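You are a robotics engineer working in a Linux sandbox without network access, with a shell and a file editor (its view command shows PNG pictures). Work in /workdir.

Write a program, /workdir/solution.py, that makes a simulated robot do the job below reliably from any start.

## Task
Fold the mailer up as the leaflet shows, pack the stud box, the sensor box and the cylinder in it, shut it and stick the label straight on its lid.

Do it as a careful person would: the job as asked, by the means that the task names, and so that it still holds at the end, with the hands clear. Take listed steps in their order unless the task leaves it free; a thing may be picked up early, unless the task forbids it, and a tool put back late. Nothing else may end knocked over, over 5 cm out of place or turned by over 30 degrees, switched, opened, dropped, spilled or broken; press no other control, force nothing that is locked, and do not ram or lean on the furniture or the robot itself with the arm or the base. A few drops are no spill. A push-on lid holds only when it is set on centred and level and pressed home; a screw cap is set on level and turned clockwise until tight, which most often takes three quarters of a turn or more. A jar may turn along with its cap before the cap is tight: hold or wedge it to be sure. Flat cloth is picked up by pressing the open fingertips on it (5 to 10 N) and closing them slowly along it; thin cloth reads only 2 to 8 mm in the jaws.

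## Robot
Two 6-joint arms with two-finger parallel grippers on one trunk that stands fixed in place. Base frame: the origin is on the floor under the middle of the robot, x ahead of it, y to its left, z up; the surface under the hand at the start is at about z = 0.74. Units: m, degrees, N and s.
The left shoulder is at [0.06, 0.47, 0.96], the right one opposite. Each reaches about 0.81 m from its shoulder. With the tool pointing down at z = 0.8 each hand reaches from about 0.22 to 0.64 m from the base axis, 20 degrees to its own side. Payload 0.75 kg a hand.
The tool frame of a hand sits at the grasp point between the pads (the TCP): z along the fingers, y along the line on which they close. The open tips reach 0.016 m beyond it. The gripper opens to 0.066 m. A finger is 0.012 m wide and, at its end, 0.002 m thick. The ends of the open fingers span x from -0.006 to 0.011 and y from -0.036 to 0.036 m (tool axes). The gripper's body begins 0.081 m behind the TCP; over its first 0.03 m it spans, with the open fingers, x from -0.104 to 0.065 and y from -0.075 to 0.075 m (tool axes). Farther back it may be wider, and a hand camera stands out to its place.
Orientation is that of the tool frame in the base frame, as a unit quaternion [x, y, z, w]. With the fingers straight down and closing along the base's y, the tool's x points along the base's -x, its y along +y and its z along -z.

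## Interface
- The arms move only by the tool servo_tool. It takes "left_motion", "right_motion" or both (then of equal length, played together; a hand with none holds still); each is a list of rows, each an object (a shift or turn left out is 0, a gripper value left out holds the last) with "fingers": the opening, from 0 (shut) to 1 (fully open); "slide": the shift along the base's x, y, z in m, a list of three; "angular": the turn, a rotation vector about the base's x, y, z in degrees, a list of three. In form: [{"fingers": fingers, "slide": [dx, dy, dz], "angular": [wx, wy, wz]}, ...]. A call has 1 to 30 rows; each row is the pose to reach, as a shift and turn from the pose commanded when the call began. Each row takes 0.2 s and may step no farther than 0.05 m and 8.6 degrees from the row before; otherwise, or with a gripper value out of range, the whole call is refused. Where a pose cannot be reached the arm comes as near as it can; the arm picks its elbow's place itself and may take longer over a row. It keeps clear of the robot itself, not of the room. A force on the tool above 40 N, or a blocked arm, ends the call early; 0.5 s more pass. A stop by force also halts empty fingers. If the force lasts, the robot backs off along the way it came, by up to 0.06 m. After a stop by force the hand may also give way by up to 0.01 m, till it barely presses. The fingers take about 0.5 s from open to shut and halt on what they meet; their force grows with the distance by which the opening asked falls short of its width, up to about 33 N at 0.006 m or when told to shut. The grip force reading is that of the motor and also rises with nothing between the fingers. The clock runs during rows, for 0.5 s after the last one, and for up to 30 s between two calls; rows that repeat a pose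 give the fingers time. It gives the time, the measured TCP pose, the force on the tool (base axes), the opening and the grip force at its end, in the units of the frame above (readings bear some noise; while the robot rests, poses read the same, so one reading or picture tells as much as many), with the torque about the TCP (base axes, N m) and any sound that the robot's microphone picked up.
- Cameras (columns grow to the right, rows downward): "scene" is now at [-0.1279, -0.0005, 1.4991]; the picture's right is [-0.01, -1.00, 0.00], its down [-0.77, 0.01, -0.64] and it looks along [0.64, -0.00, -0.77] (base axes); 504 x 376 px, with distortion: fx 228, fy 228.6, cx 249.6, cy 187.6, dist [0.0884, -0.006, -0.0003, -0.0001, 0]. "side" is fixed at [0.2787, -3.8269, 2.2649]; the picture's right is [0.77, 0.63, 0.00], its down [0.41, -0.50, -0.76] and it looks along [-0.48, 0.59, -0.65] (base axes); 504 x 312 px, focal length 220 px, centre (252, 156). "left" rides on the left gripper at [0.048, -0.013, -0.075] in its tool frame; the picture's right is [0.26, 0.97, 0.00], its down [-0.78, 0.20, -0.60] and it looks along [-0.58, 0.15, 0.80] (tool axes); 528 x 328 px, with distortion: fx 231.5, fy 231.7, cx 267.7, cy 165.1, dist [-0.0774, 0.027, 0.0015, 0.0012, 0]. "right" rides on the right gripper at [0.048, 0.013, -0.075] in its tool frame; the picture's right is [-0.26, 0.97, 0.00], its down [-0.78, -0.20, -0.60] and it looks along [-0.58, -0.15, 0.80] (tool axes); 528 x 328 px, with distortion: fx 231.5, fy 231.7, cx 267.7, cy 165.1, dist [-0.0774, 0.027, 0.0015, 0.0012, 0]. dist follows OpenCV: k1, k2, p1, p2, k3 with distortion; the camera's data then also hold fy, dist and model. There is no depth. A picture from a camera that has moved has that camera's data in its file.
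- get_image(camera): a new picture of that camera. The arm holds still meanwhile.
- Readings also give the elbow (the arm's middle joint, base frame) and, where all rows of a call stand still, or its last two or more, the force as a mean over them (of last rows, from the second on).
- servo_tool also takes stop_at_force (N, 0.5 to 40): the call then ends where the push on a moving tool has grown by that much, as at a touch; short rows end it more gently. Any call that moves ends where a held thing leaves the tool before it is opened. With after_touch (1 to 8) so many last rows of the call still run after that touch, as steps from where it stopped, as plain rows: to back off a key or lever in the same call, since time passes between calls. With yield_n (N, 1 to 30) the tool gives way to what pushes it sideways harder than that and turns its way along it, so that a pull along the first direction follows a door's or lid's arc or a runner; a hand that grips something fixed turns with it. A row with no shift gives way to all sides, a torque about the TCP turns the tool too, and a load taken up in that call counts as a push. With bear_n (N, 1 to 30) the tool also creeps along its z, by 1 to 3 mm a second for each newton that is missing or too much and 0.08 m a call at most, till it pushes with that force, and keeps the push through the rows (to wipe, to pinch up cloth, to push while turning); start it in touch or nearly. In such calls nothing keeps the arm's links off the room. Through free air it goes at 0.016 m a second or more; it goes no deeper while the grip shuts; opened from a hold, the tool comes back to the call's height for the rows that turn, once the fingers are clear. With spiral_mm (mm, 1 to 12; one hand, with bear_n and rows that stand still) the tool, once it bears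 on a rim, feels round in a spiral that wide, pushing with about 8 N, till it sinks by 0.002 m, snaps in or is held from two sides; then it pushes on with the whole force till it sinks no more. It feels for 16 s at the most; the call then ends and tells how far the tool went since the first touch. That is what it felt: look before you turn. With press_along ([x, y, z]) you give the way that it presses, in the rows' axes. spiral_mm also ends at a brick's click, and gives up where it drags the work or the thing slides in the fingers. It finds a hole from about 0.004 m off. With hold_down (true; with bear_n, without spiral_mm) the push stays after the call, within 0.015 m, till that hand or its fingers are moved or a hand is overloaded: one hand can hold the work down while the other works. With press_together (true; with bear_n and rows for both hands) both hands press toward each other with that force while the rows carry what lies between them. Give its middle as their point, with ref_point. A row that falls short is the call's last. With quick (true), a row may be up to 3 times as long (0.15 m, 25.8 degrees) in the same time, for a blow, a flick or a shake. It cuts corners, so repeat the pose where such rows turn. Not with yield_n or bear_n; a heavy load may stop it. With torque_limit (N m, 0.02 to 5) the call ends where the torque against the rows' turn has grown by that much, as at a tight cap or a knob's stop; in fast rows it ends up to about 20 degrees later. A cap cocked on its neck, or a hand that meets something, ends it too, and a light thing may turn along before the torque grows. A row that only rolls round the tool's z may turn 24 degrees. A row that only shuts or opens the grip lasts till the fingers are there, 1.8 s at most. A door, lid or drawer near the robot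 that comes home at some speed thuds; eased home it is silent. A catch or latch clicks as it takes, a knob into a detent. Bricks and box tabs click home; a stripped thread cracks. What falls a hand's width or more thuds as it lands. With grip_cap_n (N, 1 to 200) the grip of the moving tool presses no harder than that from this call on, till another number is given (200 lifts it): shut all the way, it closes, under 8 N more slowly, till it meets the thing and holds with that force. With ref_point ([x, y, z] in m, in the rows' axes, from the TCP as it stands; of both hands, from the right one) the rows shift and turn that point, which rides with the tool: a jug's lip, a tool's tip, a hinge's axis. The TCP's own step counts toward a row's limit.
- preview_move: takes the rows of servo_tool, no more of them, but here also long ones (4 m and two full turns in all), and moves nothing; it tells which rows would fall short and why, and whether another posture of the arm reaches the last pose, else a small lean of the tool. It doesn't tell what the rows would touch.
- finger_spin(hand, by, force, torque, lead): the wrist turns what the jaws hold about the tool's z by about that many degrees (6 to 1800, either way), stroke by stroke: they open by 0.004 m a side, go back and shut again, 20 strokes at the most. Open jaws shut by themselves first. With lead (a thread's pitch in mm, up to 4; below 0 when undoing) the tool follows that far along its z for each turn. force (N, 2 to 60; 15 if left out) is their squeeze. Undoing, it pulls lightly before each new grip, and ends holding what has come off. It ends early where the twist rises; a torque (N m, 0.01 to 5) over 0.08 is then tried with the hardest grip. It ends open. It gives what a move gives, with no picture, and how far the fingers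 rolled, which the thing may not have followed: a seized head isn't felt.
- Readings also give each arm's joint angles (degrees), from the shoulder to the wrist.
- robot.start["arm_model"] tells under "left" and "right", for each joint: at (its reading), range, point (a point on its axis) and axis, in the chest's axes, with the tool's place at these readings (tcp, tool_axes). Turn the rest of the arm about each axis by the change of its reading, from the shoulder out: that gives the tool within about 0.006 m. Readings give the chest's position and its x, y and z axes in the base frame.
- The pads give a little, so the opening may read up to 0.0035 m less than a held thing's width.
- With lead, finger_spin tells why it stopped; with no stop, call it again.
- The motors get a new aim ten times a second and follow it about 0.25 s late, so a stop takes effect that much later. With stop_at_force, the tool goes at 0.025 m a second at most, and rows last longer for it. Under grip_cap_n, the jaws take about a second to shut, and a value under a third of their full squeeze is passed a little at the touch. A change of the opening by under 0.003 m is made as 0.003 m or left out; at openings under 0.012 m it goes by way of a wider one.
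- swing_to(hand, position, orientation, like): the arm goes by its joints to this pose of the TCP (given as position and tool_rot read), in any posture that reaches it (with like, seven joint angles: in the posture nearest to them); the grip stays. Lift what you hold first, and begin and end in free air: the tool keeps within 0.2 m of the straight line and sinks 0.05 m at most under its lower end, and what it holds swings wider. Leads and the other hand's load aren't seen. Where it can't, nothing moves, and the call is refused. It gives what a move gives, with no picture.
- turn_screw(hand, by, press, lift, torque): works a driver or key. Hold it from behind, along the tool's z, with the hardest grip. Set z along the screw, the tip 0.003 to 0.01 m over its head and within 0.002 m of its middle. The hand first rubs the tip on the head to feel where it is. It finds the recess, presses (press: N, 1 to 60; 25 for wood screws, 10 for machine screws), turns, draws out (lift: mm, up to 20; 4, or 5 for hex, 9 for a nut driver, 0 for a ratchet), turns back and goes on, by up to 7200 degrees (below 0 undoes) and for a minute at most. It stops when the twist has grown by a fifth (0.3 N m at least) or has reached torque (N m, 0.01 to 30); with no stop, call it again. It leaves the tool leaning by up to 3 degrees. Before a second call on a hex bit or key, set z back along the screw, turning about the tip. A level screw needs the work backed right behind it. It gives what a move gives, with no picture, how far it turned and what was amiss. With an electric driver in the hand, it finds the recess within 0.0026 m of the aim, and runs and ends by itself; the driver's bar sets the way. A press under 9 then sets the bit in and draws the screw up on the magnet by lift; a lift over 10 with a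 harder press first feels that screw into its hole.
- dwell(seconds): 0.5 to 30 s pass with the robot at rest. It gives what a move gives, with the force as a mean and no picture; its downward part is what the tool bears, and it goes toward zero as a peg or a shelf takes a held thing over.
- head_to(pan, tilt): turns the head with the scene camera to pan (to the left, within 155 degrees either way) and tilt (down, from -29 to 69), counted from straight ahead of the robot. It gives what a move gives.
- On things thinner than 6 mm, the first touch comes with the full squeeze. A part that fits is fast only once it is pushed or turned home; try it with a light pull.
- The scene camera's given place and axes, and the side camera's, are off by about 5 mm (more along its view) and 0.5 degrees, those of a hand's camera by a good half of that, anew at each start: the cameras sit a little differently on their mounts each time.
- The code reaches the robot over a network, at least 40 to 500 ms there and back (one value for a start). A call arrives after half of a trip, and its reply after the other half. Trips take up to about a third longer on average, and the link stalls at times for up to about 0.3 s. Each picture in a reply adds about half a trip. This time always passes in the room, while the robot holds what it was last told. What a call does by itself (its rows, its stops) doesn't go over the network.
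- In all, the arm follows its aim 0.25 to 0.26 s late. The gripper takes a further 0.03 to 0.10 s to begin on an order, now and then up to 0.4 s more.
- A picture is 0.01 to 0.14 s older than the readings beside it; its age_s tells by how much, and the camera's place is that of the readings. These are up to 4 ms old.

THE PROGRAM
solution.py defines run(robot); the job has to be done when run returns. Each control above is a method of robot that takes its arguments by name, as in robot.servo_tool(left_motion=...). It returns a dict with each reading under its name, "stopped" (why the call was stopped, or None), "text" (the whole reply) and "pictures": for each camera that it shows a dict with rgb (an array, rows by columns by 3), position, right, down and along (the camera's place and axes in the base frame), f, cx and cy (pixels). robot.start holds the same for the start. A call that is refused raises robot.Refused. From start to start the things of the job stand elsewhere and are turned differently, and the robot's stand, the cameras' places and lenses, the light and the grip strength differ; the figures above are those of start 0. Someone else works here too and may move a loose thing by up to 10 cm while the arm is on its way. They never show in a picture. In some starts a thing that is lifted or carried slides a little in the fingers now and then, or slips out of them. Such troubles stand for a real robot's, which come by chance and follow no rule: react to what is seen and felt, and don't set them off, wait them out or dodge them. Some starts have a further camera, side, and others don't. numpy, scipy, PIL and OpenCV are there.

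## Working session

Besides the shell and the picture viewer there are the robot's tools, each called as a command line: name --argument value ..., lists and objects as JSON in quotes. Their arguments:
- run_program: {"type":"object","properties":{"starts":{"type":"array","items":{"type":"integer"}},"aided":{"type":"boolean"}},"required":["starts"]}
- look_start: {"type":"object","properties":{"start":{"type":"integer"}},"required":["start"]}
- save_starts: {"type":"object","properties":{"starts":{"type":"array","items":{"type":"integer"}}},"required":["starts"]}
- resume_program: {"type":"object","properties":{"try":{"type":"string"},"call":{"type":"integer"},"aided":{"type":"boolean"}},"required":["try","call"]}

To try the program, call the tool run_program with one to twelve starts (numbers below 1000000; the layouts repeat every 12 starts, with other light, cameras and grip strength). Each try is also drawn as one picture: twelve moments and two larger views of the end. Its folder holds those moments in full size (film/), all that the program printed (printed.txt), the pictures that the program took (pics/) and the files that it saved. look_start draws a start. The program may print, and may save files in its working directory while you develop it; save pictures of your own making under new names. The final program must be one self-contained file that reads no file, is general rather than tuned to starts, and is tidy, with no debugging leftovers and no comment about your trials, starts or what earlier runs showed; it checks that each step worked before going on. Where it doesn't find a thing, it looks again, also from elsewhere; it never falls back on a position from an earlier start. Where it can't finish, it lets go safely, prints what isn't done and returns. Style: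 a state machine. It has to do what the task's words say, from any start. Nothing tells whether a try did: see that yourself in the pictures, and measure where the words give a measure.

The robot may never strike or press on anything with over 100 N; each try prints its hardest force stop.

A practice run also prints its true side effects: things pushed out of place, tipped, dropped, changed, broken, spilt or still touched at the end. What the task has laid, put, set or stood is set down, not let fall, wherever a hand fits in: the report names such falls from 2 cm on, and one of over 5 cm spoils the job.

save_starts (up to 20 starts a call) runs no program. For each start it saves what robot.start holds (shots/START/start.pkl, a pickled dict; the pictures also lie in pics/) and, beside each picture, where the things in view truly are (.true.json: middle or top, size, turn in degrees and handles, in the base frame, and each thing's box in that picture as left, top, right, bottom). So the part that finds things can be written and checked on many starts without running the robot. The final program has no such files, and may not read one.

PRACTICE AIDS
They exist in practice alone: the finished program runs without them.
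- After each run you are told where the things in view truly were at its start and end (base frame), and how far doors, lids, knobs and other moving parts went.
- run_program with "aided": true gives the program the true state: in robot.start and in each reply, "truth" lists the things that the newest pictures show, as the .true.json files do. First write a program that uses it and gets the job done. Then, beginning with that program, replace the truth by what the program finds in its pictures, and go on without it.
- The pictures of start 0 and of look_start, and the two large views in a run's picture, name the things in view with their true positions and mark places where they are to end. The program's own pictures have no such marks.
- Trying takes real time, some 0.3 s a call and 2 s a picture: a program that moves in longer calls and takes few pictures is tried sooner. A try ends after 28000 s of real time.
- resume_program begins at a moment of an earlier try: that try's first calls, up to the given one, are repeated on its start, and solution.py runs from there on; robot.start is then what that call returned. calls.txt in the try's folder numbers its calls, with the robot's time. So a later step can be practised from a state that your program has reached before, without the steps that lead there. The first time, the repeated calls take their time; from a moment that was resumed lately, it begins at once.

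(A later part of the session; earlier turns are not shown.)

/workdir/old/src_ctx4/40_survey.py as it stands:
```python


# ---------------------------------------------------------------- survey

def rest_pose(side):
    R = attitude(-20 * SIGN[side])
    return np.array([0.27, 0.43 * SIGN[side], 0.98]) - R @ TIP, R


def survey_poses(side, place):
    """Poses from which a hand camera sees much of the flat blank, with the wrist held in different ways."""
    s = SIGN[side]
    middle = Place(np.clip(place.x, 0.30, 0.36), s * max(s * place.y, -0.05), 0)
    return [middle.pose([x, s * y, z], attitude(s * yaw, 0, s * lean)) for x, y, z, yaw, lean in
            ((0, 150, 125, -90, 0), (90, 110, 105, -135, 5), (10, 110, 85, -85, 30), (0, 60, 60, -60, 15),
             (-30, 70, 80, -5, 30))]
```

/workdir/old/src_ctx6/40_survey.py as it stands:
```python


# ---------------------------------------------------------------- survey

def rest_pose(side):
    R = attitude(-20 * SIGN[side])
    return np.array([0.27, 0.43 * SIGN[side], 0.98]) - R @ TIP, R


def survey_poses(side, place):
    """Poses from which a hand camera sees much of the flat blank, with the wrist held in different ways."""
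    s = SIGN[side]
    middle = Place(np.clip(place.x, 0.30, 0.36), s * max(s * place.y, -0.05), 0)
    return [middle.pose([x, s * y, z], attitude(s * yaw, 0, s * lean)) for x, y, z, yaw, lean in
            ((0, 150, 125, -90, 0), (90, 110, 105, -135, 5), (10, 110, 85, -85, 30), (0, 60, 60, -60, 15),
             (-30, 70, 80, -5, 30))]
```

```bash
cd /workdir; cat src/10_base.py src/20_arm.py src/25_box.py
```

```text
import itertools
import re

import numpy as np
import cv2
from scipy.ndimage import map_coordinates
from scipy.optimize import least_squares
from scipy.spatial.transform import Rotation

SIDES = ('left', 'right')
SIGN = {'left': 1, 'right': -1}
MM = 0.001
TABLE = 0.74                                  # height of the bench top
DOWN = np.diag([-1.0, 1.0, -1.0])             # tool axes with the fingers straight down
TIP = np.array([3.3, 0.0, 16.0]) * MM         # middle of the fingertips in the tool frame
FULL_OPENING = 0.066


class Trouble(Exception):
    """A step that cannot be finished."""


def rot(axis, degrees):
    return spin(np.radians(degrees) * np.eye(3)['xyz'.index(axis)])


def spin(vector):
    return cv2.Rodrigues(np.asarray(vector, float))[0]


def unspin(matrix):
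    return Rotation.from_matrix(matrix).as_rotvec()


def unit(v):
    v = np.asarray(v, float)
    return v / (np.linalg.norm(v, axis=-1, keepdims=True) + 1e-12)


def wrap(degrees, period=360):
    return (degrees + period / 2) % period - period / 2


def attitude(yaw, lean_x=0.0, lean_y=0.0):
    """Tool axes: fingers down, turned by yaw, the wrist leaning toward +x and +y (degrees)."""
    return spin(np.radians([-lean_y, lean_x, 0.0])) @ rot('z', yaw) @ DOWN


def pointing(along, camera_side):
    """Tool axes with the fingers along one direction and the hand camera toward another."""
    z = unit(along)
    y = unit(np.cross(z, camera_side))
    return np.array([np.cross(y, z), y, z]).T


def polar(centre, outward, radius, degrees):
    """A point on an upright circle; the angle counts upward from the level direction outward."""
    a = np.radians(degrees)
    return np.asarray(centre, float) + radius * (np.cos(a) * np.r_[outward, 0] + [0, 0, np.sin(a)])


class Place:
    """A frame on the bench top. Its own coordinates are in mm."""

    def __init__(self, x, y, angle):
        self.x, self.y, self.angle = x, y, angle
        self.origin, self.R = np.array([x, y, TABLE]), rot('z', angle)

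    def world(self, local):
        return np.asarray(local, float) * MM @ self.R.T + self.origin

    def local(self, world):
        return (np.asarray(world) - self.origin) @ self.R / MM

    def pose(self, point, axes, at=TIP):
        """The TCP pose that puts the tool's point `at` on a local point, with local tool axes."""
        R = self.R @ axes
        return self.world(point) - R @ at, R

    def shifted(self, dx, dy, turn):
        return Place(self.x + dx, self.y + dy, self.angle + turn)

    def __repr__(self):
        return '(%.4f, %.4f, %.1f)' % (self.x, self.y, self.angle)


# ---------------------------------------------------------------- arms

CAMERA_AT = {'left': np.array([48.0, -13.0, -75.0]) * MM, 'right': np.array([48.0, 13.0, -75.0]) * MM}
CAMERA_AXES = {'left': Rotation.from_matrix([[0.2555, -0.7753, -0.5776], [0.9668, 0.2052, 0.1521],
                                             [0.0, -0.5973, 0.802]]).as_matrix()}
CAMERA_AXES['right'] = np.diag([1, -1, 1]) @ CAMERA_AXES['left'] @ np.diag([-1, 1, 1])
JOINTS = [0, 1, 3, 4, 5, 6]
# Joint behaviour in radians; the terms "per lever" scale with the hand's lever arm about the joint.
STICTION = np.radians([0.18, 0.40, 0.42, 0.17, 0.25, 0.20])
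STICTION_PER_LEVER = np.radians([0, 1.4, 0, 0, 0, 0])
SAG_PER_LEVER = np.radians([0, 2.9, 1.1, 1.0, 1.0, 0])
FLEX_PER_LEVER = np.radians([0, 0.2, 1.7, 1.0, 0, 0])
STIFFNESS = np.array([134.0, 300.0, 400.0, 53.0, 110.0, 15.0])     # N m per radian
REVERSAL = np.radians([0.06, 0.08, 0.10, 0.15, 0.15, 0.2])


def hand_spheres(side, opening):
    """Spheres (x, y, z, radius in the tool frame) that cover a hand."""
    fingers = [(x, s * (opening / MM / 2 + y), z, r) for s in (1, -1) for x, y, z, r in
               ((3, 1, 11, 5), (2, 4, 0, 9), (0, 8, -20, 15), (-1, 13, -45, 24), (-4, 13, -66, 24))]
    rail = [(x, y, -90, 20) for x in (-17, 7) for y in (-62, -31, 0, 31, 62)]
    rest = [(44, -13 * SIGN[side], -86, 24), (-52, 0, -118, 32), (-88, 0, -118, 32),
            (0, 0, -125, 42), (0, 0, -165, 42), (0, 0, -205, 45)]
    return np.array(fingers + rail + rest) * MM


class Arm:
    """One arm: its kinematics, its calibration and what it was last told."""

    def __init__(self, start, side):
        model = start['arm_model'][side]
        chest = np.array(start['chest position'])
        self.side = side
        self.zero = np.radians(np.array(model['at'])[JOINTS])
        self.limits = np.radians(np.array(model['range'])[JOINTS])
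        self.points = np.array(model['point'])[JOINTS] + chest
        self.axes = unit(np.array(model['axis'])[JOINTS])
        self.tcp = np.array(model['tcp']) + chest
        self.tool = Rotation.from_matrix(np.array(model['tool_axes']).T).as_matrix()
        self.cal = np.zeros(15)               # joint offsets, camera shift, camera turn, base shift
        self.read(start)
        self.goal = self.q.copy()             # motor angles that are wanted
        self.slack = np.zeros(6)              # -1..1: the side on which each joint's friction is taken up
        self.load = np.zeros(3)               # the force that the fingertips are to bear on the work
        self.cargo = np.zeros((0, 4))         # spheres that cover what the hand holds
        self.sent = self.aim(self.goal)

    def read(self, reply):
        side = self.side
        q = np.radians(np.array(reply[side + '_joint angles'])[JOINTS])
        self.q = self.solve(np.array(reply[side + '_position']),
                            Rotation.from_quat(reply[side + '_tool_rot']).as_matrix(), q, true=False)[0]
        self.width = reply[side + '_grip_width']
        self.force = np.array(reply[side + '_contact_force'])

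    def chain(self, q):
        """TCP position, tool axes and Jacobian of the ideal arm."""
        R, t, axes, points = np.eye(3), np.zeros(3), [], []
        for axis, point, turn in zip(self.axes, self.points, q - self.zero):
            axes.append(R @ axis)
            points.append(R @ point + t)
            step = spin(axis * turn)
            t = t + R @ (point - step @ point)
            R = R @ step
        p, axes = R @ self.tcp + t, np.array(axes)
        return p, R @ self.tool, np.vstack([np.cross(axes, p - np.array(points)).T, axes.T])

    def levers(self, q):
        _, R, J = self.chain(q)
        return -(J[:3] + np.cross(J[3:].T, -0.12 * R[:, 2]).T)[2]

    def pose(self, q=None, cal=None):
        """The true TCP pose at given motor angles (by default, where the arm is)."""
        q = self.q if q is None else q
        cal = self.cal if cal is None else cal
        p, R, _ = self.chain(q + cal[:6] - FLEX_PER_LEVER * self.levers(q))
        return p + cal[12:15], R

    def camera(self, q=None, cal=None):
        cal = self.cal if cal is None else cal
        p, R = self.pose(q, cal)
        return p + R @ (CAMERA_AT[self.side] + cal[6:9]), R @ CAMERA_AXES[self.side] @ spin(cal[9:12])

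    def tip(self, at=TIP):
        p, R = self.pose()
        return p + R @ at

    def solve(self, p, R, q, true=True):
        """Motor angles for a pose, and whether the arm can take them."""
        if true:
            p, q = p - self.cal[12:15], q + self.cal[:6]
        for _ in range(40):
            p0, R0, J = self.chain(q)
            error = np.r_[p - p0, unspin(R @ R0.T)]
            if np.abs(error).max() < 1e-5:
                break
            step = np.linalg.solve(J.T @ J + 1e-6 * np.eye(6), J.T @ error)
            q = q + step * min(1.0, 0.3 / np.abs(step).max())
        if true:
            q = q - self.cal[:6] + FLEX_PER_LEVER * self.levers(q - self.cal[:6])
        inside = np.all(q > self.limits[:, 0] + 0.05) and np.all(q < self.limits[:, 1] - 0.05)
        return q, bool(np.abs(error).max() < 1e-3 and inside and q[2] > np.radians(22))

    def natural(self, p, R):
        """A first guess of the motor angles for a pose: elbow up, forearm rolled as little as it can be."""
        wrist = p - 0.2 * R[:, 2] - self.points[1]
        heading = np.arctan2(wrist[1], wrist[0])
        q = np.array([heading * np.sign(self.axes[0][2]), 0.3, 1.7, 0.0, 0.0, 0.0])
        for _ in range(8):
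            at, axes, J = self.chain(q)
            J = J[:3, :3] + np.cross(J[3:, :3].T, -0.2 * axes[:, 2]).T
            q[:3] += np.clip(np.linalg.lstsq(J, wrist + self.points[1] - at + 0.2 * axes[:, 2], rcond=1e-3)[0], -0.4, 0.4)
        _, axes, J = self.chain(q)
        along, across = J[3:, 3], J[3:, 4]
        forward = along * np.sign(along @ axes[:, 2])
        bend = np.cross(forward, R[:, 2])
        q[3] = np.arctan2(np.cross(across, bend) @ along, across @ bend)
        q[4] = np.arctan2(np.linalg.norm(bend), forward @ R[:, 2])
        _, axes, J = self.chain(q)
        q[5] = np.arctan2(np.cross(axes[:, 0], R[:, 0]) @ J[3:, 5], axes[:, 0] @ R[:, 0])
        return q

    def reach(self, p, R):
        """Motor angles for a pose, in the natural posture; None if it is out of reach."""
        q, fine = self.solve(p, R, self.natural(p, R))
        return q if fine else None

    def spheres(self, postures, opening):
        """For each posture the middles of the spheres that cover hand and forearm; and their radii."""
        R, t, joints = np.eye(3)[None], np.zeros((1, 3)), []
        for axis, point, turn in zip(self.axes, self.points, (np.atleast_2d(postures) + self.cal[:6] - self.zero).T):
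            joints.append(R @ point + t)
            step = Rotation.from_rotvec(np.outer(turn, axis)).as_matrix()
            t, R = t + np.einsum('nij,nj->ni', R * np.ones_like(step), point - step @ point), R @ step
        hand = np.vstack([hand_spheres(self.side, opening), self.cargo])
        forearm = joints[4][:, None] + np.linspace(0.2, 1, 5)[:, None] * (joints[2] - joints[4])[:, None]
        middles = (R @ self.tcp + t)[:, None] + hand[:, :3] @ (R @ self.tool).transpose(0, 2, 1)
        return np.concatenate([middles, forearm], 1), np.r_[hand[:, 3], [0.04] * 5]

    def aim(self, q):
        """The pose to command so that the joints come to q against sag, friction and the load."""
        levers = self.levers(q)
        _, R, J = self.chain(q)
        bend = (J[:3] + np.cross(J[3:].T, R @ TIP).T).T @ self.load / STIFFNESS
        friction = self.slack * (STICTION + STICTION_PER_LEVER * np.abs(levers))
        return self.chain(q - SAG_PER_LEVER * levers + friction + bend)[:2]

    def advance(self, q, load):
        """Takes q as the next goal and gives the pose to command for it."""
        self.slack = np.clip(self.slack + (q - self.goal) / REVERSAL, -1, 1)
        self.goal, self.load = q, load
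        return self.aim(q)

    def rebase(self):
        """In free air: takes the measured angles as the ones that the present command leads to."""
        self.goal, self.load = self.q.copy(), np.zeros(3)
        self.sent = self.aim(self.q)

    def miss(self):
        """How far the fingertips are from their goal, as a vector."""
        p, R = self.pose(self.goal)
        return self.tip() - p - R @ TIP


class Hands:
    """Moves both arms along paths of true TCP poses."""

    def __init__(self, robot):
        self.robot = robot
        self.arms = {side: Arm(robot.start, side) for side in SIDES}
        self.reply = robot.start
        self.clicks = self.stops = 0

    def __getitem__(self, side):
        return self.arms[side]

    def take(self, reply):
        self.reply = reply
        self.clicks += sum(line.count('click') for line in reply['text'].split('\n') if line.startswith('heard'))
        for arm in self.arms.values():
            arm.read(reply)

    def trace(self, paths, speed):
        """Motor angles, one set a row, along straight lines through each hand's poses; and the rows of each leg."""
        plans, counts = {side: [self.arms[side].goal] for side in paths}, []
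        last = {side: self.arms[side].pose(self.arms[side].goal) for side in paths}
        for poses in zip(*paths.values()):
            legs = {side: (last[side][0] + last[side][1] @ TIP, p + R @ TIP, unspin(R @ last[side][1].T))
                    for side, (p, R) in zip(paths, poses)}
            counts.append(1 + int(max(max(np.linalg.norm(b - a) / (0.2 * speed), np.degrees(np.linalg.norm(turn)) / 5.5)
                                      for a, b, turn in legs.values())))
            for side, (a, b, turn) in legs.items():
                for f in np.arange(1, counts[-1] + 1) / counts[-1]:
                    R = spin(turn * f) @ last[side][1]
                    q, fine = self.arms[side].solve(a + (b - a) * f - R @ TIP, R, plans[side][-1])
                    if not fine:
                        raise Trouble('the %s hand cannot reach %s' % (side, np.round(b, 3)))
                    plans[side].append(q)
            last = dict(zip(paths, poses))
        return {side: plan[1:] for side, plan in plans.items()}, counts

    def play(self, plans, fingers=None, loads=None, **options):
        """Moves through motor angles. For each hand, fingers and loads give a value, or values in turn."""
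        fingers, loads = fingers or {}, loads or {}
        count = max(map(len, plans.values()))
        aims = [{} for _ in range(count)]
        for side, plan in plans.items():
            arm = self.arms[side]
            marks = np.vstack([arm.load, loads.get(side, arm.load)])
            widths = np.atleast_1d(fingers.get(side, np.nan))
            for i, aim in enumerate(aims):
                force = np.array([np.interp((i + 1) / count, np.linspace(0, 1, len(marks)), m) for m in marks.T])
                aim[side] = (*arm.advance(plan[-(-(i + 1) * len(plan) // count) - 1], force), widths[min(i, len(widths) - 1)])
        aims.append(aims[-1])
        self.stops = 0
        while aims:
            aims = aims[self.send(aims, **options):]

    def send(self, aims, carrying=False, stride=0.045, **options):
        """Sends as many aims (pose and opening, by hand) as fit into one call. Gives the number that are done."""
        first = last = {side: self.arms[side].sent for side in aims[0]}
        call, source = {side + '_motion': [] for side in first}, []
        for i, aim in enumerate(aims):
            ways = {s: (aim[s][0] - last[s][0], unspin(aim[s][1] @ last[s][1].T)) for s in aim}
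            parts = 1 + min(29, int(max(max(np.linalg.norm(shift) / stride, np.linalg.norm(turn) / 0.14)
                                        for shift, turn in ways.values())))
            if len(source) + parts > 30:
                break
            for side, (shift, turn) in ways.items():
                for f in np.arange(1, parts + 1) / parts:
                    row = {'slide': (last[side][0] + f * shift - first[side][0]).tolist(),
                           'angular': np.degrees(unspin(spin(f * turn) @ last[side][1] @ first[side][1].T)).tolist()}
                    if np.isfinite(aim[side][2]):
                        row['fingers'] = float(np.clip(aim[side][2] / FULL_OPENING, 0, 1))
                    call[side + '_motion'].append(row)
                self.arms[side].sent = aim[side][:2]
            source, last = source + [i] * parts, aim
        self.take(self.robot.servo_tool(**call, **options))
        stopped = self.reply['stopped'] or 'out of reach' * ('approached as far' in self.reply['text'])
        if not stopped:
            return source[-1] + 1
        goals = {side: self.arms[side].goal for side in first}
        for side in first:
            self.arms[side].slack[:] = 0
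            self.arms[side].rebase()
        row = re.search(r'row (\d+)', stopped)
        jolted = any(side + ' hand' in stopped for side in SIDES if side not in first)
        self.stops += 1
        if row and self.stops < 5 and (jolted or 'left the tool' in stopped and not carrying):
            for side in first:
                self.arms[side].goal = goals[side]
            return min(source[min(int(row[1]), len(source)) - 1], len(aims) - 1)
        raise Trouble('a move was cut short (%s)' % stopped)

    def settle(self, sides, within=1.2 * MM, tries=3):
        """In free air: corrects the arms till their fingertips are on their goals."""
        goals = {side: self.arms[side].goal for side in sides}
        for attempt in range(tries + 1):
            off = {side: [goals[side]] for side in sides if np.linalg.norm(self.arms[side].miss()) > within}
            for side in sides:
                self.arms[side].rebase()
            if not off or attempt == tries:
                break
            self.play(off)

    def allows(self, side, postures):
        """Whether the robot would let an arm go through these postures."""
        arm = self.arms[side]
        aims = [arm.aim(q) for q in [*np.linspace(arm.goal, postures[0], 7)[1:-1], *postures]]
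        rows = [{'slide': (p - arm.sent[0]).tolist(), 'angular': np.degrees(unspin(R @ arm.sent[1].T)).tolist()} for p, R in aims]
        return 'fall short' not in self.robot.preview_move(**{side + '_motion': rows})['text']

    def dwell(self, seconds):
        self.take(self.robot.dwell(seconds=seconds))

    def shoot(self, camera):
        picture = self.robot.get_image(camera=camera)['pictures'][camera]
        return View(picture, self.arms.get(camera))


# ---------------------------------------------------------------- the mailer

def mirrored(half):
    return list(half) + [(x, -y) for x, y in half[::-1]]


def panel_table():
    """For each panel: its parent, a point on its crease, the crease's axis, and its outline on the flat blank."""
    panels = {'floor': (None, (0, 0), (0, 0), mirrored([(-56.5, 98.2), (56.5, 98.2)])),
              'front': ('floor', (-56.5, 0), (0, 1), mirrored([(-56.5, 95), (-119.5, 95)])),
              'back': ('floor', (56.5, 0), (0, -1), mirrored([(56.5, 95), (119.5, 95)])),
              'lid': ('back', (119.5, 0), (0, -1), mirrored([(119.5, 87), (229.5, 87)])),
              'flap': ('lid', (229.5, 0), (0, -1), mirrored([(229.5, 83), (270, 83), (283, 77), (288.7, 64)]))}
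    ear = [(60, 95), (60, 147.5), (103, 147.5), (117, 122), (117, 95)]
    for side, s in SIGN.items():
        for name, parent, outline in (
                ('outer', 'floor', [(-58, 98.2), (-58, 161.3), (58, 161.3), (58, 98.2)]),
                ('top', side + ' outer', [(-55, 161.3), (-55, 168.1), (55, 168.1), (55, 161.3)]),
                ('inner', side + ' top', [(-54.5, 168.1), (-52.5, 230), (52.5, 230), (54.5, 168.1)]),
                ('front ear', 'front', [(-x, y) for x, y in ear]),
                ('back ear', 'back', ear),
                ('wing', 'lid', [(121, 87), (127, 103.5), (136.5, 117.5), (150, 130.5), (169, 141), (204.5, 141),
                                 (223.5, 87)])):
            panels[side + ' ' + name] = (parent, (0, s * outline[0][1]), (s, 0), [(x, s * y) for x, y in outline])
    return panels


PANELS = panel_table()
CARD = 3.0                                    # thickness of the card in mm; the creases lie in its middle


def panel_frames(folds):
    """For each panel the turn and shift that take its points on the flat blank to where they are folded to."""
    frames = {'floor': (np.eye(3), np.zeros(3))}
    for name, (parent, point, axis, _) in PANELS.items():
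        if parent:
            R, t = frames[parent]
            turn, point = spin(np.radians(folds.get(name, 0.0)) * np.r_[axis, 0]), np.r_[point, CARD / 2]
            frames[name] = (R @ turn, R @ (point - turn @ point) + t)
    return frames


def on_panel(name, folds, x, y, lift=0.0):
    """Where a point of the flat blank is once folded; lift counts from the middle of the card to its upper face."""
    R, t = panel_frames(folds)[name]
    return R @ [x, y, CARD / 2 + lift] + t
```

```bash
cd /workdir; cat src/27_bench.py src/30_view.py src/40_survey.py
```

```text
# ---------------------------------------------------------------- what stands on the bench, and ways round it

ITEMS = {'stud box': (85, 50, 18), 'sensor box': (95, 40, 16), 'cylinder': (80, 32, 16)}     # sizes in mm
LABEL = (76, 100)                             # along and across the feeder
FEEDER = ((-14.3, 103.7), (-60, 60), (0, 75))     # its extent from the middle of the label that it offers
SURROUNDINGS = {'deck': ((-300, 160), (-900, 900), (0, 185)), 'bench': ((-300, 1200), (-900, 900), (-300, 0)),
                'left base': ((0, 180), (380, 560), (0, 170)), 'right base': ((0, 180), (-560, -380), (0, 170)),
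                'wall': ((0, 1200), (635, 900), (0, 900)), 'leaflet': ((675, 1200), (-500, 150), (0, 280)),
                'clutter': ((370, 1200), (-900, -505), (0, 60))}


class Thing:
    def __init__(self, place=None):
        self.place = place


def block(place, extent, R=np.eye(3), t=np.zeros(3)):
    """The middle, axes and half sizes of a block, from its extent in a frame on a thing."""
    low, high = np.array(extent, float).T
    return place.world(R @ (low + high) / 2 + t), place.R @ R, (high - low) / 2 * MM


class Bench:
    """Where the things are believed to be."""

    def __init__(self):
        self.mailer, self.label = Thing(), Thing()
        self.items = {name: Thing() for name in ITEMS}
        self.feeder = None
        self.folds = {name: 0.0 for name in PANELS}

    def blocks(self, without=()):
        blocks = {name: block(Place(0, 0, 0), extent) for name, extent in SURROUNDINGS.items()}
        if self.feeder:
            blocks['feeder'] = block(self.feeder, FEEDER)
        if self.label.place:
            blocks['label'] = block(self.label.place, ((-38, 38), (-50, 50), (74, 76)))
        for name, (length, width, height) in ITEMS.items():
            if self.items[name].place:
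                blocks[name] = block(self.items[name].place, ((-length / 2, length / 2), (-width / 2, width / 2), (0, height)))
        if self.mailer.place:
            for name, frame in panel_frames(self.folds).items():
                outline = np.array(PANELS[name][3])
                blocks[name] = block(self.mailer.place, [*zip(outline.min(0), outline.max(0)), (0, CARD)], *frame)
        return {name: b for name, b in blocks.items() if name not in without}


def gaps(middles, radii, blocks):
    """The gaps between spheres and blocks, with the blocks along the last axis."""
    centres, axes, halves = map(np.array, zip(*blocks.values()))
    beyond = np.abs(np.einsum('...bi,bij->...bj', middles[..., None, :] - centres, axes)) - halves
    return np.linalg.norm(np.maximum(beyond, 0), axis=-1) + np.minimum(beyond.max(-1), 0) - radii[:, None]


class Router:
    """Finds ways for one arm through free air."""

    def __init__(self, hands, side, blocks, opening):
        self.arm, self.blocks, self.opening = hands[side], blocks, opening
        other = hands['left' if side == 'right' else 'right']
        self.other = other.spheres(other.q, other.width)

    def room(self, postures):
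        """For each posture the least gap to each block, and last to the other arm."""
        middles, radii = self.arm.spheres(postures, self.opening)
        apart = np.linalg.norm(middles[:, :, None] - self.other[0][0], axis=-1) - radii[:, None] - self.other[1]
        return np.c_[gaps(middles, radii, self.blocks).min(1), apart.min((1, 2)) - 5 * MM]

    @staticmethod
    def leg(a, b):
        n = int(max(np.abs(b - a) / np.radians([3.5, 3.5, 5, 7, 7, 8]))) + 1
        return a + (b - a) * (np.arange(1, n + 1) / n)[:, None]

    def detours(self, q):
        """Postures near q with the hand drawn back, raised or moved to its own side."""
        p, R = self.arm.pose(q)
        found = [q]
        for back, up, out in itertools.product((0, 0.06), (0, 0.06, 0.14), (0, 0.07, 0.15)):
            if back or up or out:
                via, fine = self.arm.solve(p - back * R[:, 2] + [0, out * SIGN[self.arm.side], up], R, q)
                found += [via] * fine
        return found

    def route(self, start, goal, margin=20 * MM):
        """Rows of motor angles from one posture to another; near the ends, what room they have will do."""
        ends = self.room([start, goal])
        anchors = self.arm.spheres([start, goal], self.opening)[0]

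        def free(a, b):
            rows = np.vstack([self.leg(a, (a + b) / 2), self.leg((a + b) / 2, b)])
            away = np.linalg.norm(self.arm.spheres(rows, self.opening)[0][:, None] - anchors, axis=-1).max(-1)
            need = np.minimum((ends + 0.12 * away[..., None]).min(1) - 3 * MM, margin)
            return bool(np.all(self.room(rows) >= need))

        if free(start, goal):
            return list(self.leg(start, goal))
        firsts = [q for q in self.detours(start) if free(start, q)]
        lasts = [q for q in self.detours(goal) if free(q, goal)]
        rest = self.arm.reach(*rest_pose(self.arm.side))
        ways = [(start, a, b, goal) for a in firsts for b in lasts] + [(start, a, rest, b, goal) for a in firsts for b in lasts]
        for way in sorted(ways, key=lambda w: np.abs(np.diff(w, axis=0) * [2, 2, 2, 1, 1, 0.5]).max(1).sum()):
            if all(free(a, b) for a, b in zip(way[1:-2], way[2:-1])):
                return [q for a, b in zip(way, way[1:]) if a is not b for q in self.leg(a, b)]
        raise Trouble('the %s hand finds no free way' % self.arm.side)


def rest_pose(side):
    R = attitude(-20 * SIGN[side])
    return np.array([0.27, 0.43 * SIGN[side], 0.98]) - R @ TIP, R


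# ---------------------------------------------------------------- pictures

class View:
    """A picture, with the motor angles at which a hand camera took it."""

    def __init__(self, picture, arm=None):
        self.arm = arm
        self.q = None if arm is None else arm.q.copy()
        self.width = None if arm is None else arm.width
        self.lens = (picture['f'], picture.get('fy', picture['f']), picture['cx'], picture['cy'])
        self.dist = np.array(picture.get('dist', np.zeros(5)), float)
        self.given = (np.array(picture['position']), Rotation.from_matrix(
            np.array([picture['right'], picture['down'], picture['along']]).T).as_matrix())
        self.rgb = cv2.GaussianBlur(np.asarray(picture['rgb'], np.float32), (0, 0), 0.7)
        self.gray = self.rgb.mean(2)
        self.warm = self.rgb[..., 0] - self.rgb[..., 2]
        self.tint = self.warm / (3 * self.gray + 20)
        self.camera = self.given if arm is None else arm.camera()

    def project(self, points, camera=None):
        c, R = camera or self.camera
        X = (np.asarray(points) - c) @ R
        z = np.maximum(X[..., 2], 1e-3)
        x, y = X[..., 0] / z, X[..., 1] / z
        k1, k2, p1, p2, _ = self.dist
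        r2 = np.minimum(x * x + y * y, 4.0)
        g = 1 + k1 * r2 + k2 * r2 * r2
        fx, fy, cx, cy = self.lens
        return np.stack([fx * (x * g + 2 * p1 * x * y + p2 * (r2 + 2 * x * x)) + cx,
                         fy * (y * g + p1 * (r2 + 2 * y * y) + 2 * p2 * x * y) + cy], -1)

    def sample(self, image, uv):
        return map_coordinates(image, [uv[..., 1], uv[..., 0]], order=1, cval=np.nan)

    def normals(self, points, tangents, outward, camera=None):
        """Pixels of edge points and the edge's normals there, pointing outward."""
        uv = self.project(points, camera)
        t = unit(self.project(points + tangents * MM, camera) - uv)
        n = np.stack([t[:, 1], -t[:, 0]], -1)
        return uv, n * np.sign(((self.project(points + outward * MM, camera) - uv) * n).sum(1))[:, None]

    def resample(self, points):
        uv = self.project(points).astype(np.float32)
        return cv2.remap(self.rgb, uv[..., 0], uv[..., 1], cv2.INTER_LINEAR)


def robust_step(J, r, scale, prior):
    """The step x that best makes J x = r, with outliers beyond scale, and its information matrix."""
    x = np.zeros(J.shape[1])
    for _ in range(6):
        w = 1 / (1 + ((r - J @ x) / scale) ** 2)
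        A = J.T @ (J * w[:, None])
        x = np.linalg.solve(A + prior, J.T @ (w * r))
    return x, A


def polyline_samples(lines, step):
    """Points along half of a symmetric outline, mirrored too, with their outward normals."""
    points, normals = [], []
    for line in lines:
        for a, b in zip(np.array(line[:-1], float), np.array(line[1:], float)):
            n, t = max(1, int(np.linalg.norm(b - a) / step)), unit(b - a)
            for f in (np.arange(n) + 0.5) / n:
                for sign in (1, -1):
                    points.append([*(a + f * (b - a)) * [1, sign], 0])
                    normals.append([-t[1], t[0] * sign, 0])
    return np.array(points), np.array(normals)


# The flat blank in mm: X runs toward the lid, Y to the left, from the middle of the floor panel.
BLANK_EDGES = [[(-119.5, 12), (-119.5, 93)], [(-117, 99), (-117, 122), (-103, 147.5), (-61, 147.5)],
               [(-58, 150), (-58, 161)], [(-54.5, 170), (-52.5, 230), (-42, 230)], [(-17, 230), (17, 230)],
               [(42, 230), (52.5, 230), (54.5, 170)], [(58, 161), (58, 150)],
               [(61, 147.5), (103, 147.5), (117, 122), (117, 103)],
               [(127, 103.5), (136.5, 117.5), (150, 130.5), (169, 141), (204.5, 141), (222.5, 90)],
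               [(242, 83), (270, 83), (283, 77), (288.7, 64), (288.7, 0)]]
BLANK_HALF = [p for line in BLANK_EDGES[:8] for p in line] + [(120, 88)] + BLANK_EDGES[8] + BLANK_EDGES[9]
BLANK = np.array(BLANK_HALF + [(x, -y) for x, y in BLANK_HALF[::-1]], np.float32)
EDGE_POINTS, EDGE_NORMALS = polyline_samples(BLANK_EDGES, 6)


def cardness(view):
    """From +1 on brown card to -1 on the blue bench; 0 on what is dark or of another colour."""
    return np.clip((view.tint - 0.05) / 0.08, -1, 1) * np.clip((view.gray - 30) / 15, 0, 1) * (view.tint < 0.42)


def blank_edges(view, place, camera, radius):
    """Seeks the blank's rim near where it should be. Gives its points, pixels, normals and offsets."""
    points, outward = place.world(EDGE_POINTS), EDGE_NORMALS @ place.R.T
    points[:, 2] += np.where(((camera[0] - points) * outward).sum(1) > 0, 0.5, 3.0) * MM
    uv, n = view.normals(points, np.cross(outward, [0, 0, 1]), outward, camera)
    s = np.arange(-radius - 4, radius + 4.01, 0.5)
    line = uv[:, None] + s[None, :, None] * n[:, None]
    tint, gray, warm = (view.sample(image, line) for image in (view.tint, view.gray, view.warm))
    fits = (tint[:, :-16] > 0.10) & (tint[:, 16:] < tint[:, :-16] - 0.16) & (gray[:, 16:] > 28)
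    slope = np.nan_to_num(np.where(fits, warm[:, 7:-9] - warm[:, 9:-7], 0))
    near = np.clip(slope.argmax(1)[:, None] + np.arange(-2, 3), 0, slope.shape[1] - 1)
    w = np.maximum(np.take_along_axis(slope, near, 1), 0) ** 2
    offset = (w * s[8:-8][near]).sum(1) / (w.sum(1) + 1e-9)
    ok = (slope.max(1) > 3) & (((points - camera[0]) @ camera[1])[:, 2] > 0.03)
    return points[ok], uv[ok], n[ok], offset[ok]


def blank_match(view, card, place, camera):
    """How well card lies just inside, and bench just outside, the blank's rim."""
    inner, outer = (np.nan_to_num(view.sample(card, view.project(place.world(EDGE_POINTS + d * EDGE_NORMALS), camera)))
                    for d in (-7, 7))
    return float(np.sum(inner - outer))


def fit_camera(view, place, search):
    """The true pose of a hand camera from the flat blank, its information matrix and the rim points seen."""
    c, R = view.camera
    if search:
        card, pivot = cv2.GaussianBlur(cardness(view), (0, 0), 3), view.arm.pose(view.q)[0]
        best = np.zeros(3)
        for step, n in ((2.0, 3), (0.8, 1)):
            grid = best + np.radians(step) * (np.indices((2 * n + 1,) * 3).reshape(3, -1).T - n)
            best = max(grid, key=lambda v: blank_match(view, card, place, (pivot + spin(v) @ (c - pivot), spin(v) @ R)))
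        c, R = pivot + spin(best) @ (c - pivot), spin(best) @ R
    for radius in (14, 10, 6, 4, 3, 2, 2) if search else (6, 4, 2, 2):
        points, uv, n, offset = blank_edges(view, place, (c, R), radius)
        if len(points) < 25:
            return (c, R), np.zeros((6, 6)), 0
        J = np.array([((view.project(points, (c + e[:3], spin(e[3:]) @ R)) - uv) * n).sum(1) / 1e-5
                      for e in np.eye(6) * 1e-5]).T
        x, A = robust_step(J, offset, max(0.7, radius / 4), np.diag([1e4] * 3 + [300] * 3) * (3 if radius > 6 else 0.2))
        c, R = c + x[:3], spin(x[3:]) @ R
    return (c, R), A, int(np.sum(np.abs(offset - J @ x) < 1.0))


def find_blank(view):
    """The place of the flat blank in a scene picture, or None."""
    cell = 4 * MM
    x, y = np.meshgrid(np.arange(-0.15, 0.9, cell), np.arange(-0.6, 0.75, cell), indexing='ij')
    uv = view.project(np.stack([x, y, np.full_like(x, TABLE)], -1))
    card = np.nan_to_num(view.sample(cardness(view), uv)).astype(np.float32) * (x > 0.19) * (x < 0.72)
    best = (0, None)
    for angle in range(-90, 91, 3):
        shape = np.zeros((161, 161), np.uint8)
        cv2.fillPoly(shape, [np.round((BLANK @ rot('z', angle)[:2, :2].T)[:, ::-1] / 4 + 80).astype(np.int32)], 1)
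        pattern = 2.0 * shape - cv2.dilate(shape, np.ones((11, 11)))
        score = cv2.matchTemplate(card.astype(np.float32), pattern.astype(np.float32), cv2.TM_CCORR)
        i, j = np.unravel_index(score.argmax(), score.shape)
        if score[i, j] / np.abs(pattern).sum() > best[0]:
            best = (score[i, j] / np.abs(pattern).sum(), Place(x[i + 80, 0], y[0, j + 80], angle))
    return fit_blank([view], best[1], (4, 3, 2, 2))[0] if best[0] > 0.35 else None


def fit_blank(views, place, radii):
    """Refines the place of the flat blank. Also gives the number of rim points that agree."""
    for radius in radii:
        J, r = [], []
        for view in views:
            points, uv, n, offset = blank_edges(view, place, view.camera, radius)
            arm = points - place.origin
            J.append(np.array([((view.project(points + d * 1e-5) - uv) * n).sum(1) / 1e-5
                               for d in (np.array([1, 0, 0]), np.array([0, 1, 0]), np.cross([0, 0, 1], arm))]).T)
            r.append(offset)
        J, r = np.vstack(J), np.concatenate(r)
        x, _ = robust_step(J, r, max(1.0, radius / 3), np.eye(3) * 100)
        place = place.shifted(x[0], x[1], np.degrees(x[2]))
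    return place, int(np.sum(np.abs(r - J @ x) < 1.5))


# ---------------------------------------------------------------- calibration

def finger_edges():
    """Points and tangents along the outline of the open fingers as their camera sees them."""
    corners = np.array([[-9.87, 35, -9], [-1.83, 33, 15.9], [8.41, 33.1, 15.9], [13.76, 43, -9]]) * MM
    spans = (np.linspace(0, 0.92, 8), np.linspace(0.2, 0.8, 6), np.linspace(0.08, 1, 8))
    points = np.vstack([a + f[:, None] * (b - a) for a, b, f in zip(corners, corners[1:], spans)])
    tangents = np.vstack([np.tile(unit(b - a), (len(f), 1)) for a, b, f in zip(corners, corners[1:], spans)])
    return np.vstack([points, points * [1, -1, 1]]), np.vstack([tangents, tangents * [1, -1, 1]])


def fit_mount(views):
    """How a hand camera sits on its mount, from the outline of its open fingers. Also the information matrix."""
    view, side = views[0], views[0].arm.side
    gray = np.mean([v.gray for v in views], 0)
    points, tangents = finger_edges()
    middles = np.repeat(points.reshape(2, -1, 3).mean(1), len(points) // 2, 0)
    x, prior = np.zeros(6), np.diag([1 / 0.003 ** 2] * 3 + [1 / 0.005 ** 2] * 3)

    def camera(x):
        return CAMERA_AT[side] + x[:3], CAMERA_AXES[side] @ spin(x[3:])

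    for radius in (16, 10, 5, 2, 2):
        uv, n = view.normals(points, tangents, unit(points - middles), camera(x))
        s = np.arange(-radius - 1, radius + 1.01, 0.25)
        profile = np.nan_to_num(view.sample(gray, uv[:, None] + s[None, :, None] * n[:, None]))
        slope = (profile[:, 8:] - profile[:, :-8]) * (radius < 3 or profile[:, :-8] < np.median(profile[:, 0]) + 15)
        ok = slope.max(1) > 8
        J = np.array([((view.project(points, camera(x + e)) - uv) * n).sum(1) / 1e-5 for e in np.eye(6) * 1e-5]).T[ok]
        x, A = robust_step(J, s[4:-4][slope.argmax(1)][ok] + J @ x, max(0.5, radius / 3), prior)
    return x, A + prior


CAL_SPREAD = np.r_[np.radians([1.0, 1.0, 1.0, 3.0, 3.0, 3.0]), [0.003] * 3, [0.005] * 3, [0.001] * 3]


def calibrate(arms, sightings, places, seen):
    """Fits both arms' errors, and the places at which the blank lay, to the camera poses found from it.

    sightings: (view, index of the place); seen: the places as the scene camera gave them."""
    mounts = {side: fit_mount([v for v, _ in sightings if v.arm.side == side])
              for side in SIDES if any(v.arm.side == side for v, _ in sightings)}
    for search in (True, False):
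        found = []
        for view, k in sightings:
            view.camera = view.arm.camera(view.q)
            (c, R), A, count = fit_camera(view, places[k], search and not view.arm.cal.any())
            if count >= 35:
                spread = 1.5 * np.linalg.inv(A + np.eye(6)) + np.diag([0.0007 ** 2] * 3 + [0.002 ** 2] * 3)
                found.append((view, k, places[k].local(c), places[k].R.T @ R, np.linalg.inv(np.linalg.cholesky(spread))))

        def unpack(x):
            return {'left': x[:15], 'right': x[15:30]}, [s.shifted(*d) for s, d in zip(seen, x[30:].reshape(-1, 3))]

        def errors(x):
            cals, at = unpack(x)
            out = [x[:30] / np.tile(CAL_SPREAD, 2) * np.tile([1] * 6 + [0.1] * 6 + [1] * 3, 2),
                   (x[30:].reshape(-1, 3) / [0.007, 0.007, 0.7]).ravel()]
            out += [np.linalg.cholesky(A).T @ (cals[side][6:12] - m) for side, (m, A) in mounts.items()]
            for view, k, c, R, weight in found:
                c0, R0 = view.arm.camera(view.q, cals[view.arm.side])
                out.append(weight @ np.r_[at[k].world(c) - c0, unspin(at[k].R @ R @ R0.T)])
            return np.concatenate(out)

        x = np.r_[arms['left'].cal, arms['right'].cal,
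                  np.ravel([(p.x - s.x, p.y - s.y, p.angle - s.angle) for p, s in zip(places, seen)])]
        scale = np.r_[CAL_SPREAD, CAL_SPREAD, np.tile([0.005, 0.005, 0.5], len(seen))]
        fit = least_squares(errors, x, loss='soft_l1', f_scale=1.5, x_scale=scale, max_nfev=6)
        cals, places = unpack(fit.x)
        for side in mounts:
            arms[side].cal = cals[side].copy()
    return places, {side: sum(f[0].arm.side == side for f in found) for side in SIDES}, fit.cost / max(1, len(found))


def survey_poses(side, place):
    """Poses from which a hand camera sees much of the flat blank, with the wrist held in different ways."""
    s = SIGN[side]
    middle = Place(np.clip(place.x, 0.30, 0.36), s * max(s * place.y, -0.05), 0)
    return [middle.pose([x, s * y, z], attitude(s * yaw, 0, s * lean)) for x, y, z, yaw, lean in
            ((0, 150, 125, -90, 0), (90, 110, 105, -135, 5), (10, 110, 85, -85, 30), (0, 60, 60, -60, 15),
             (-30, 70, 80, -5, 30))]
```

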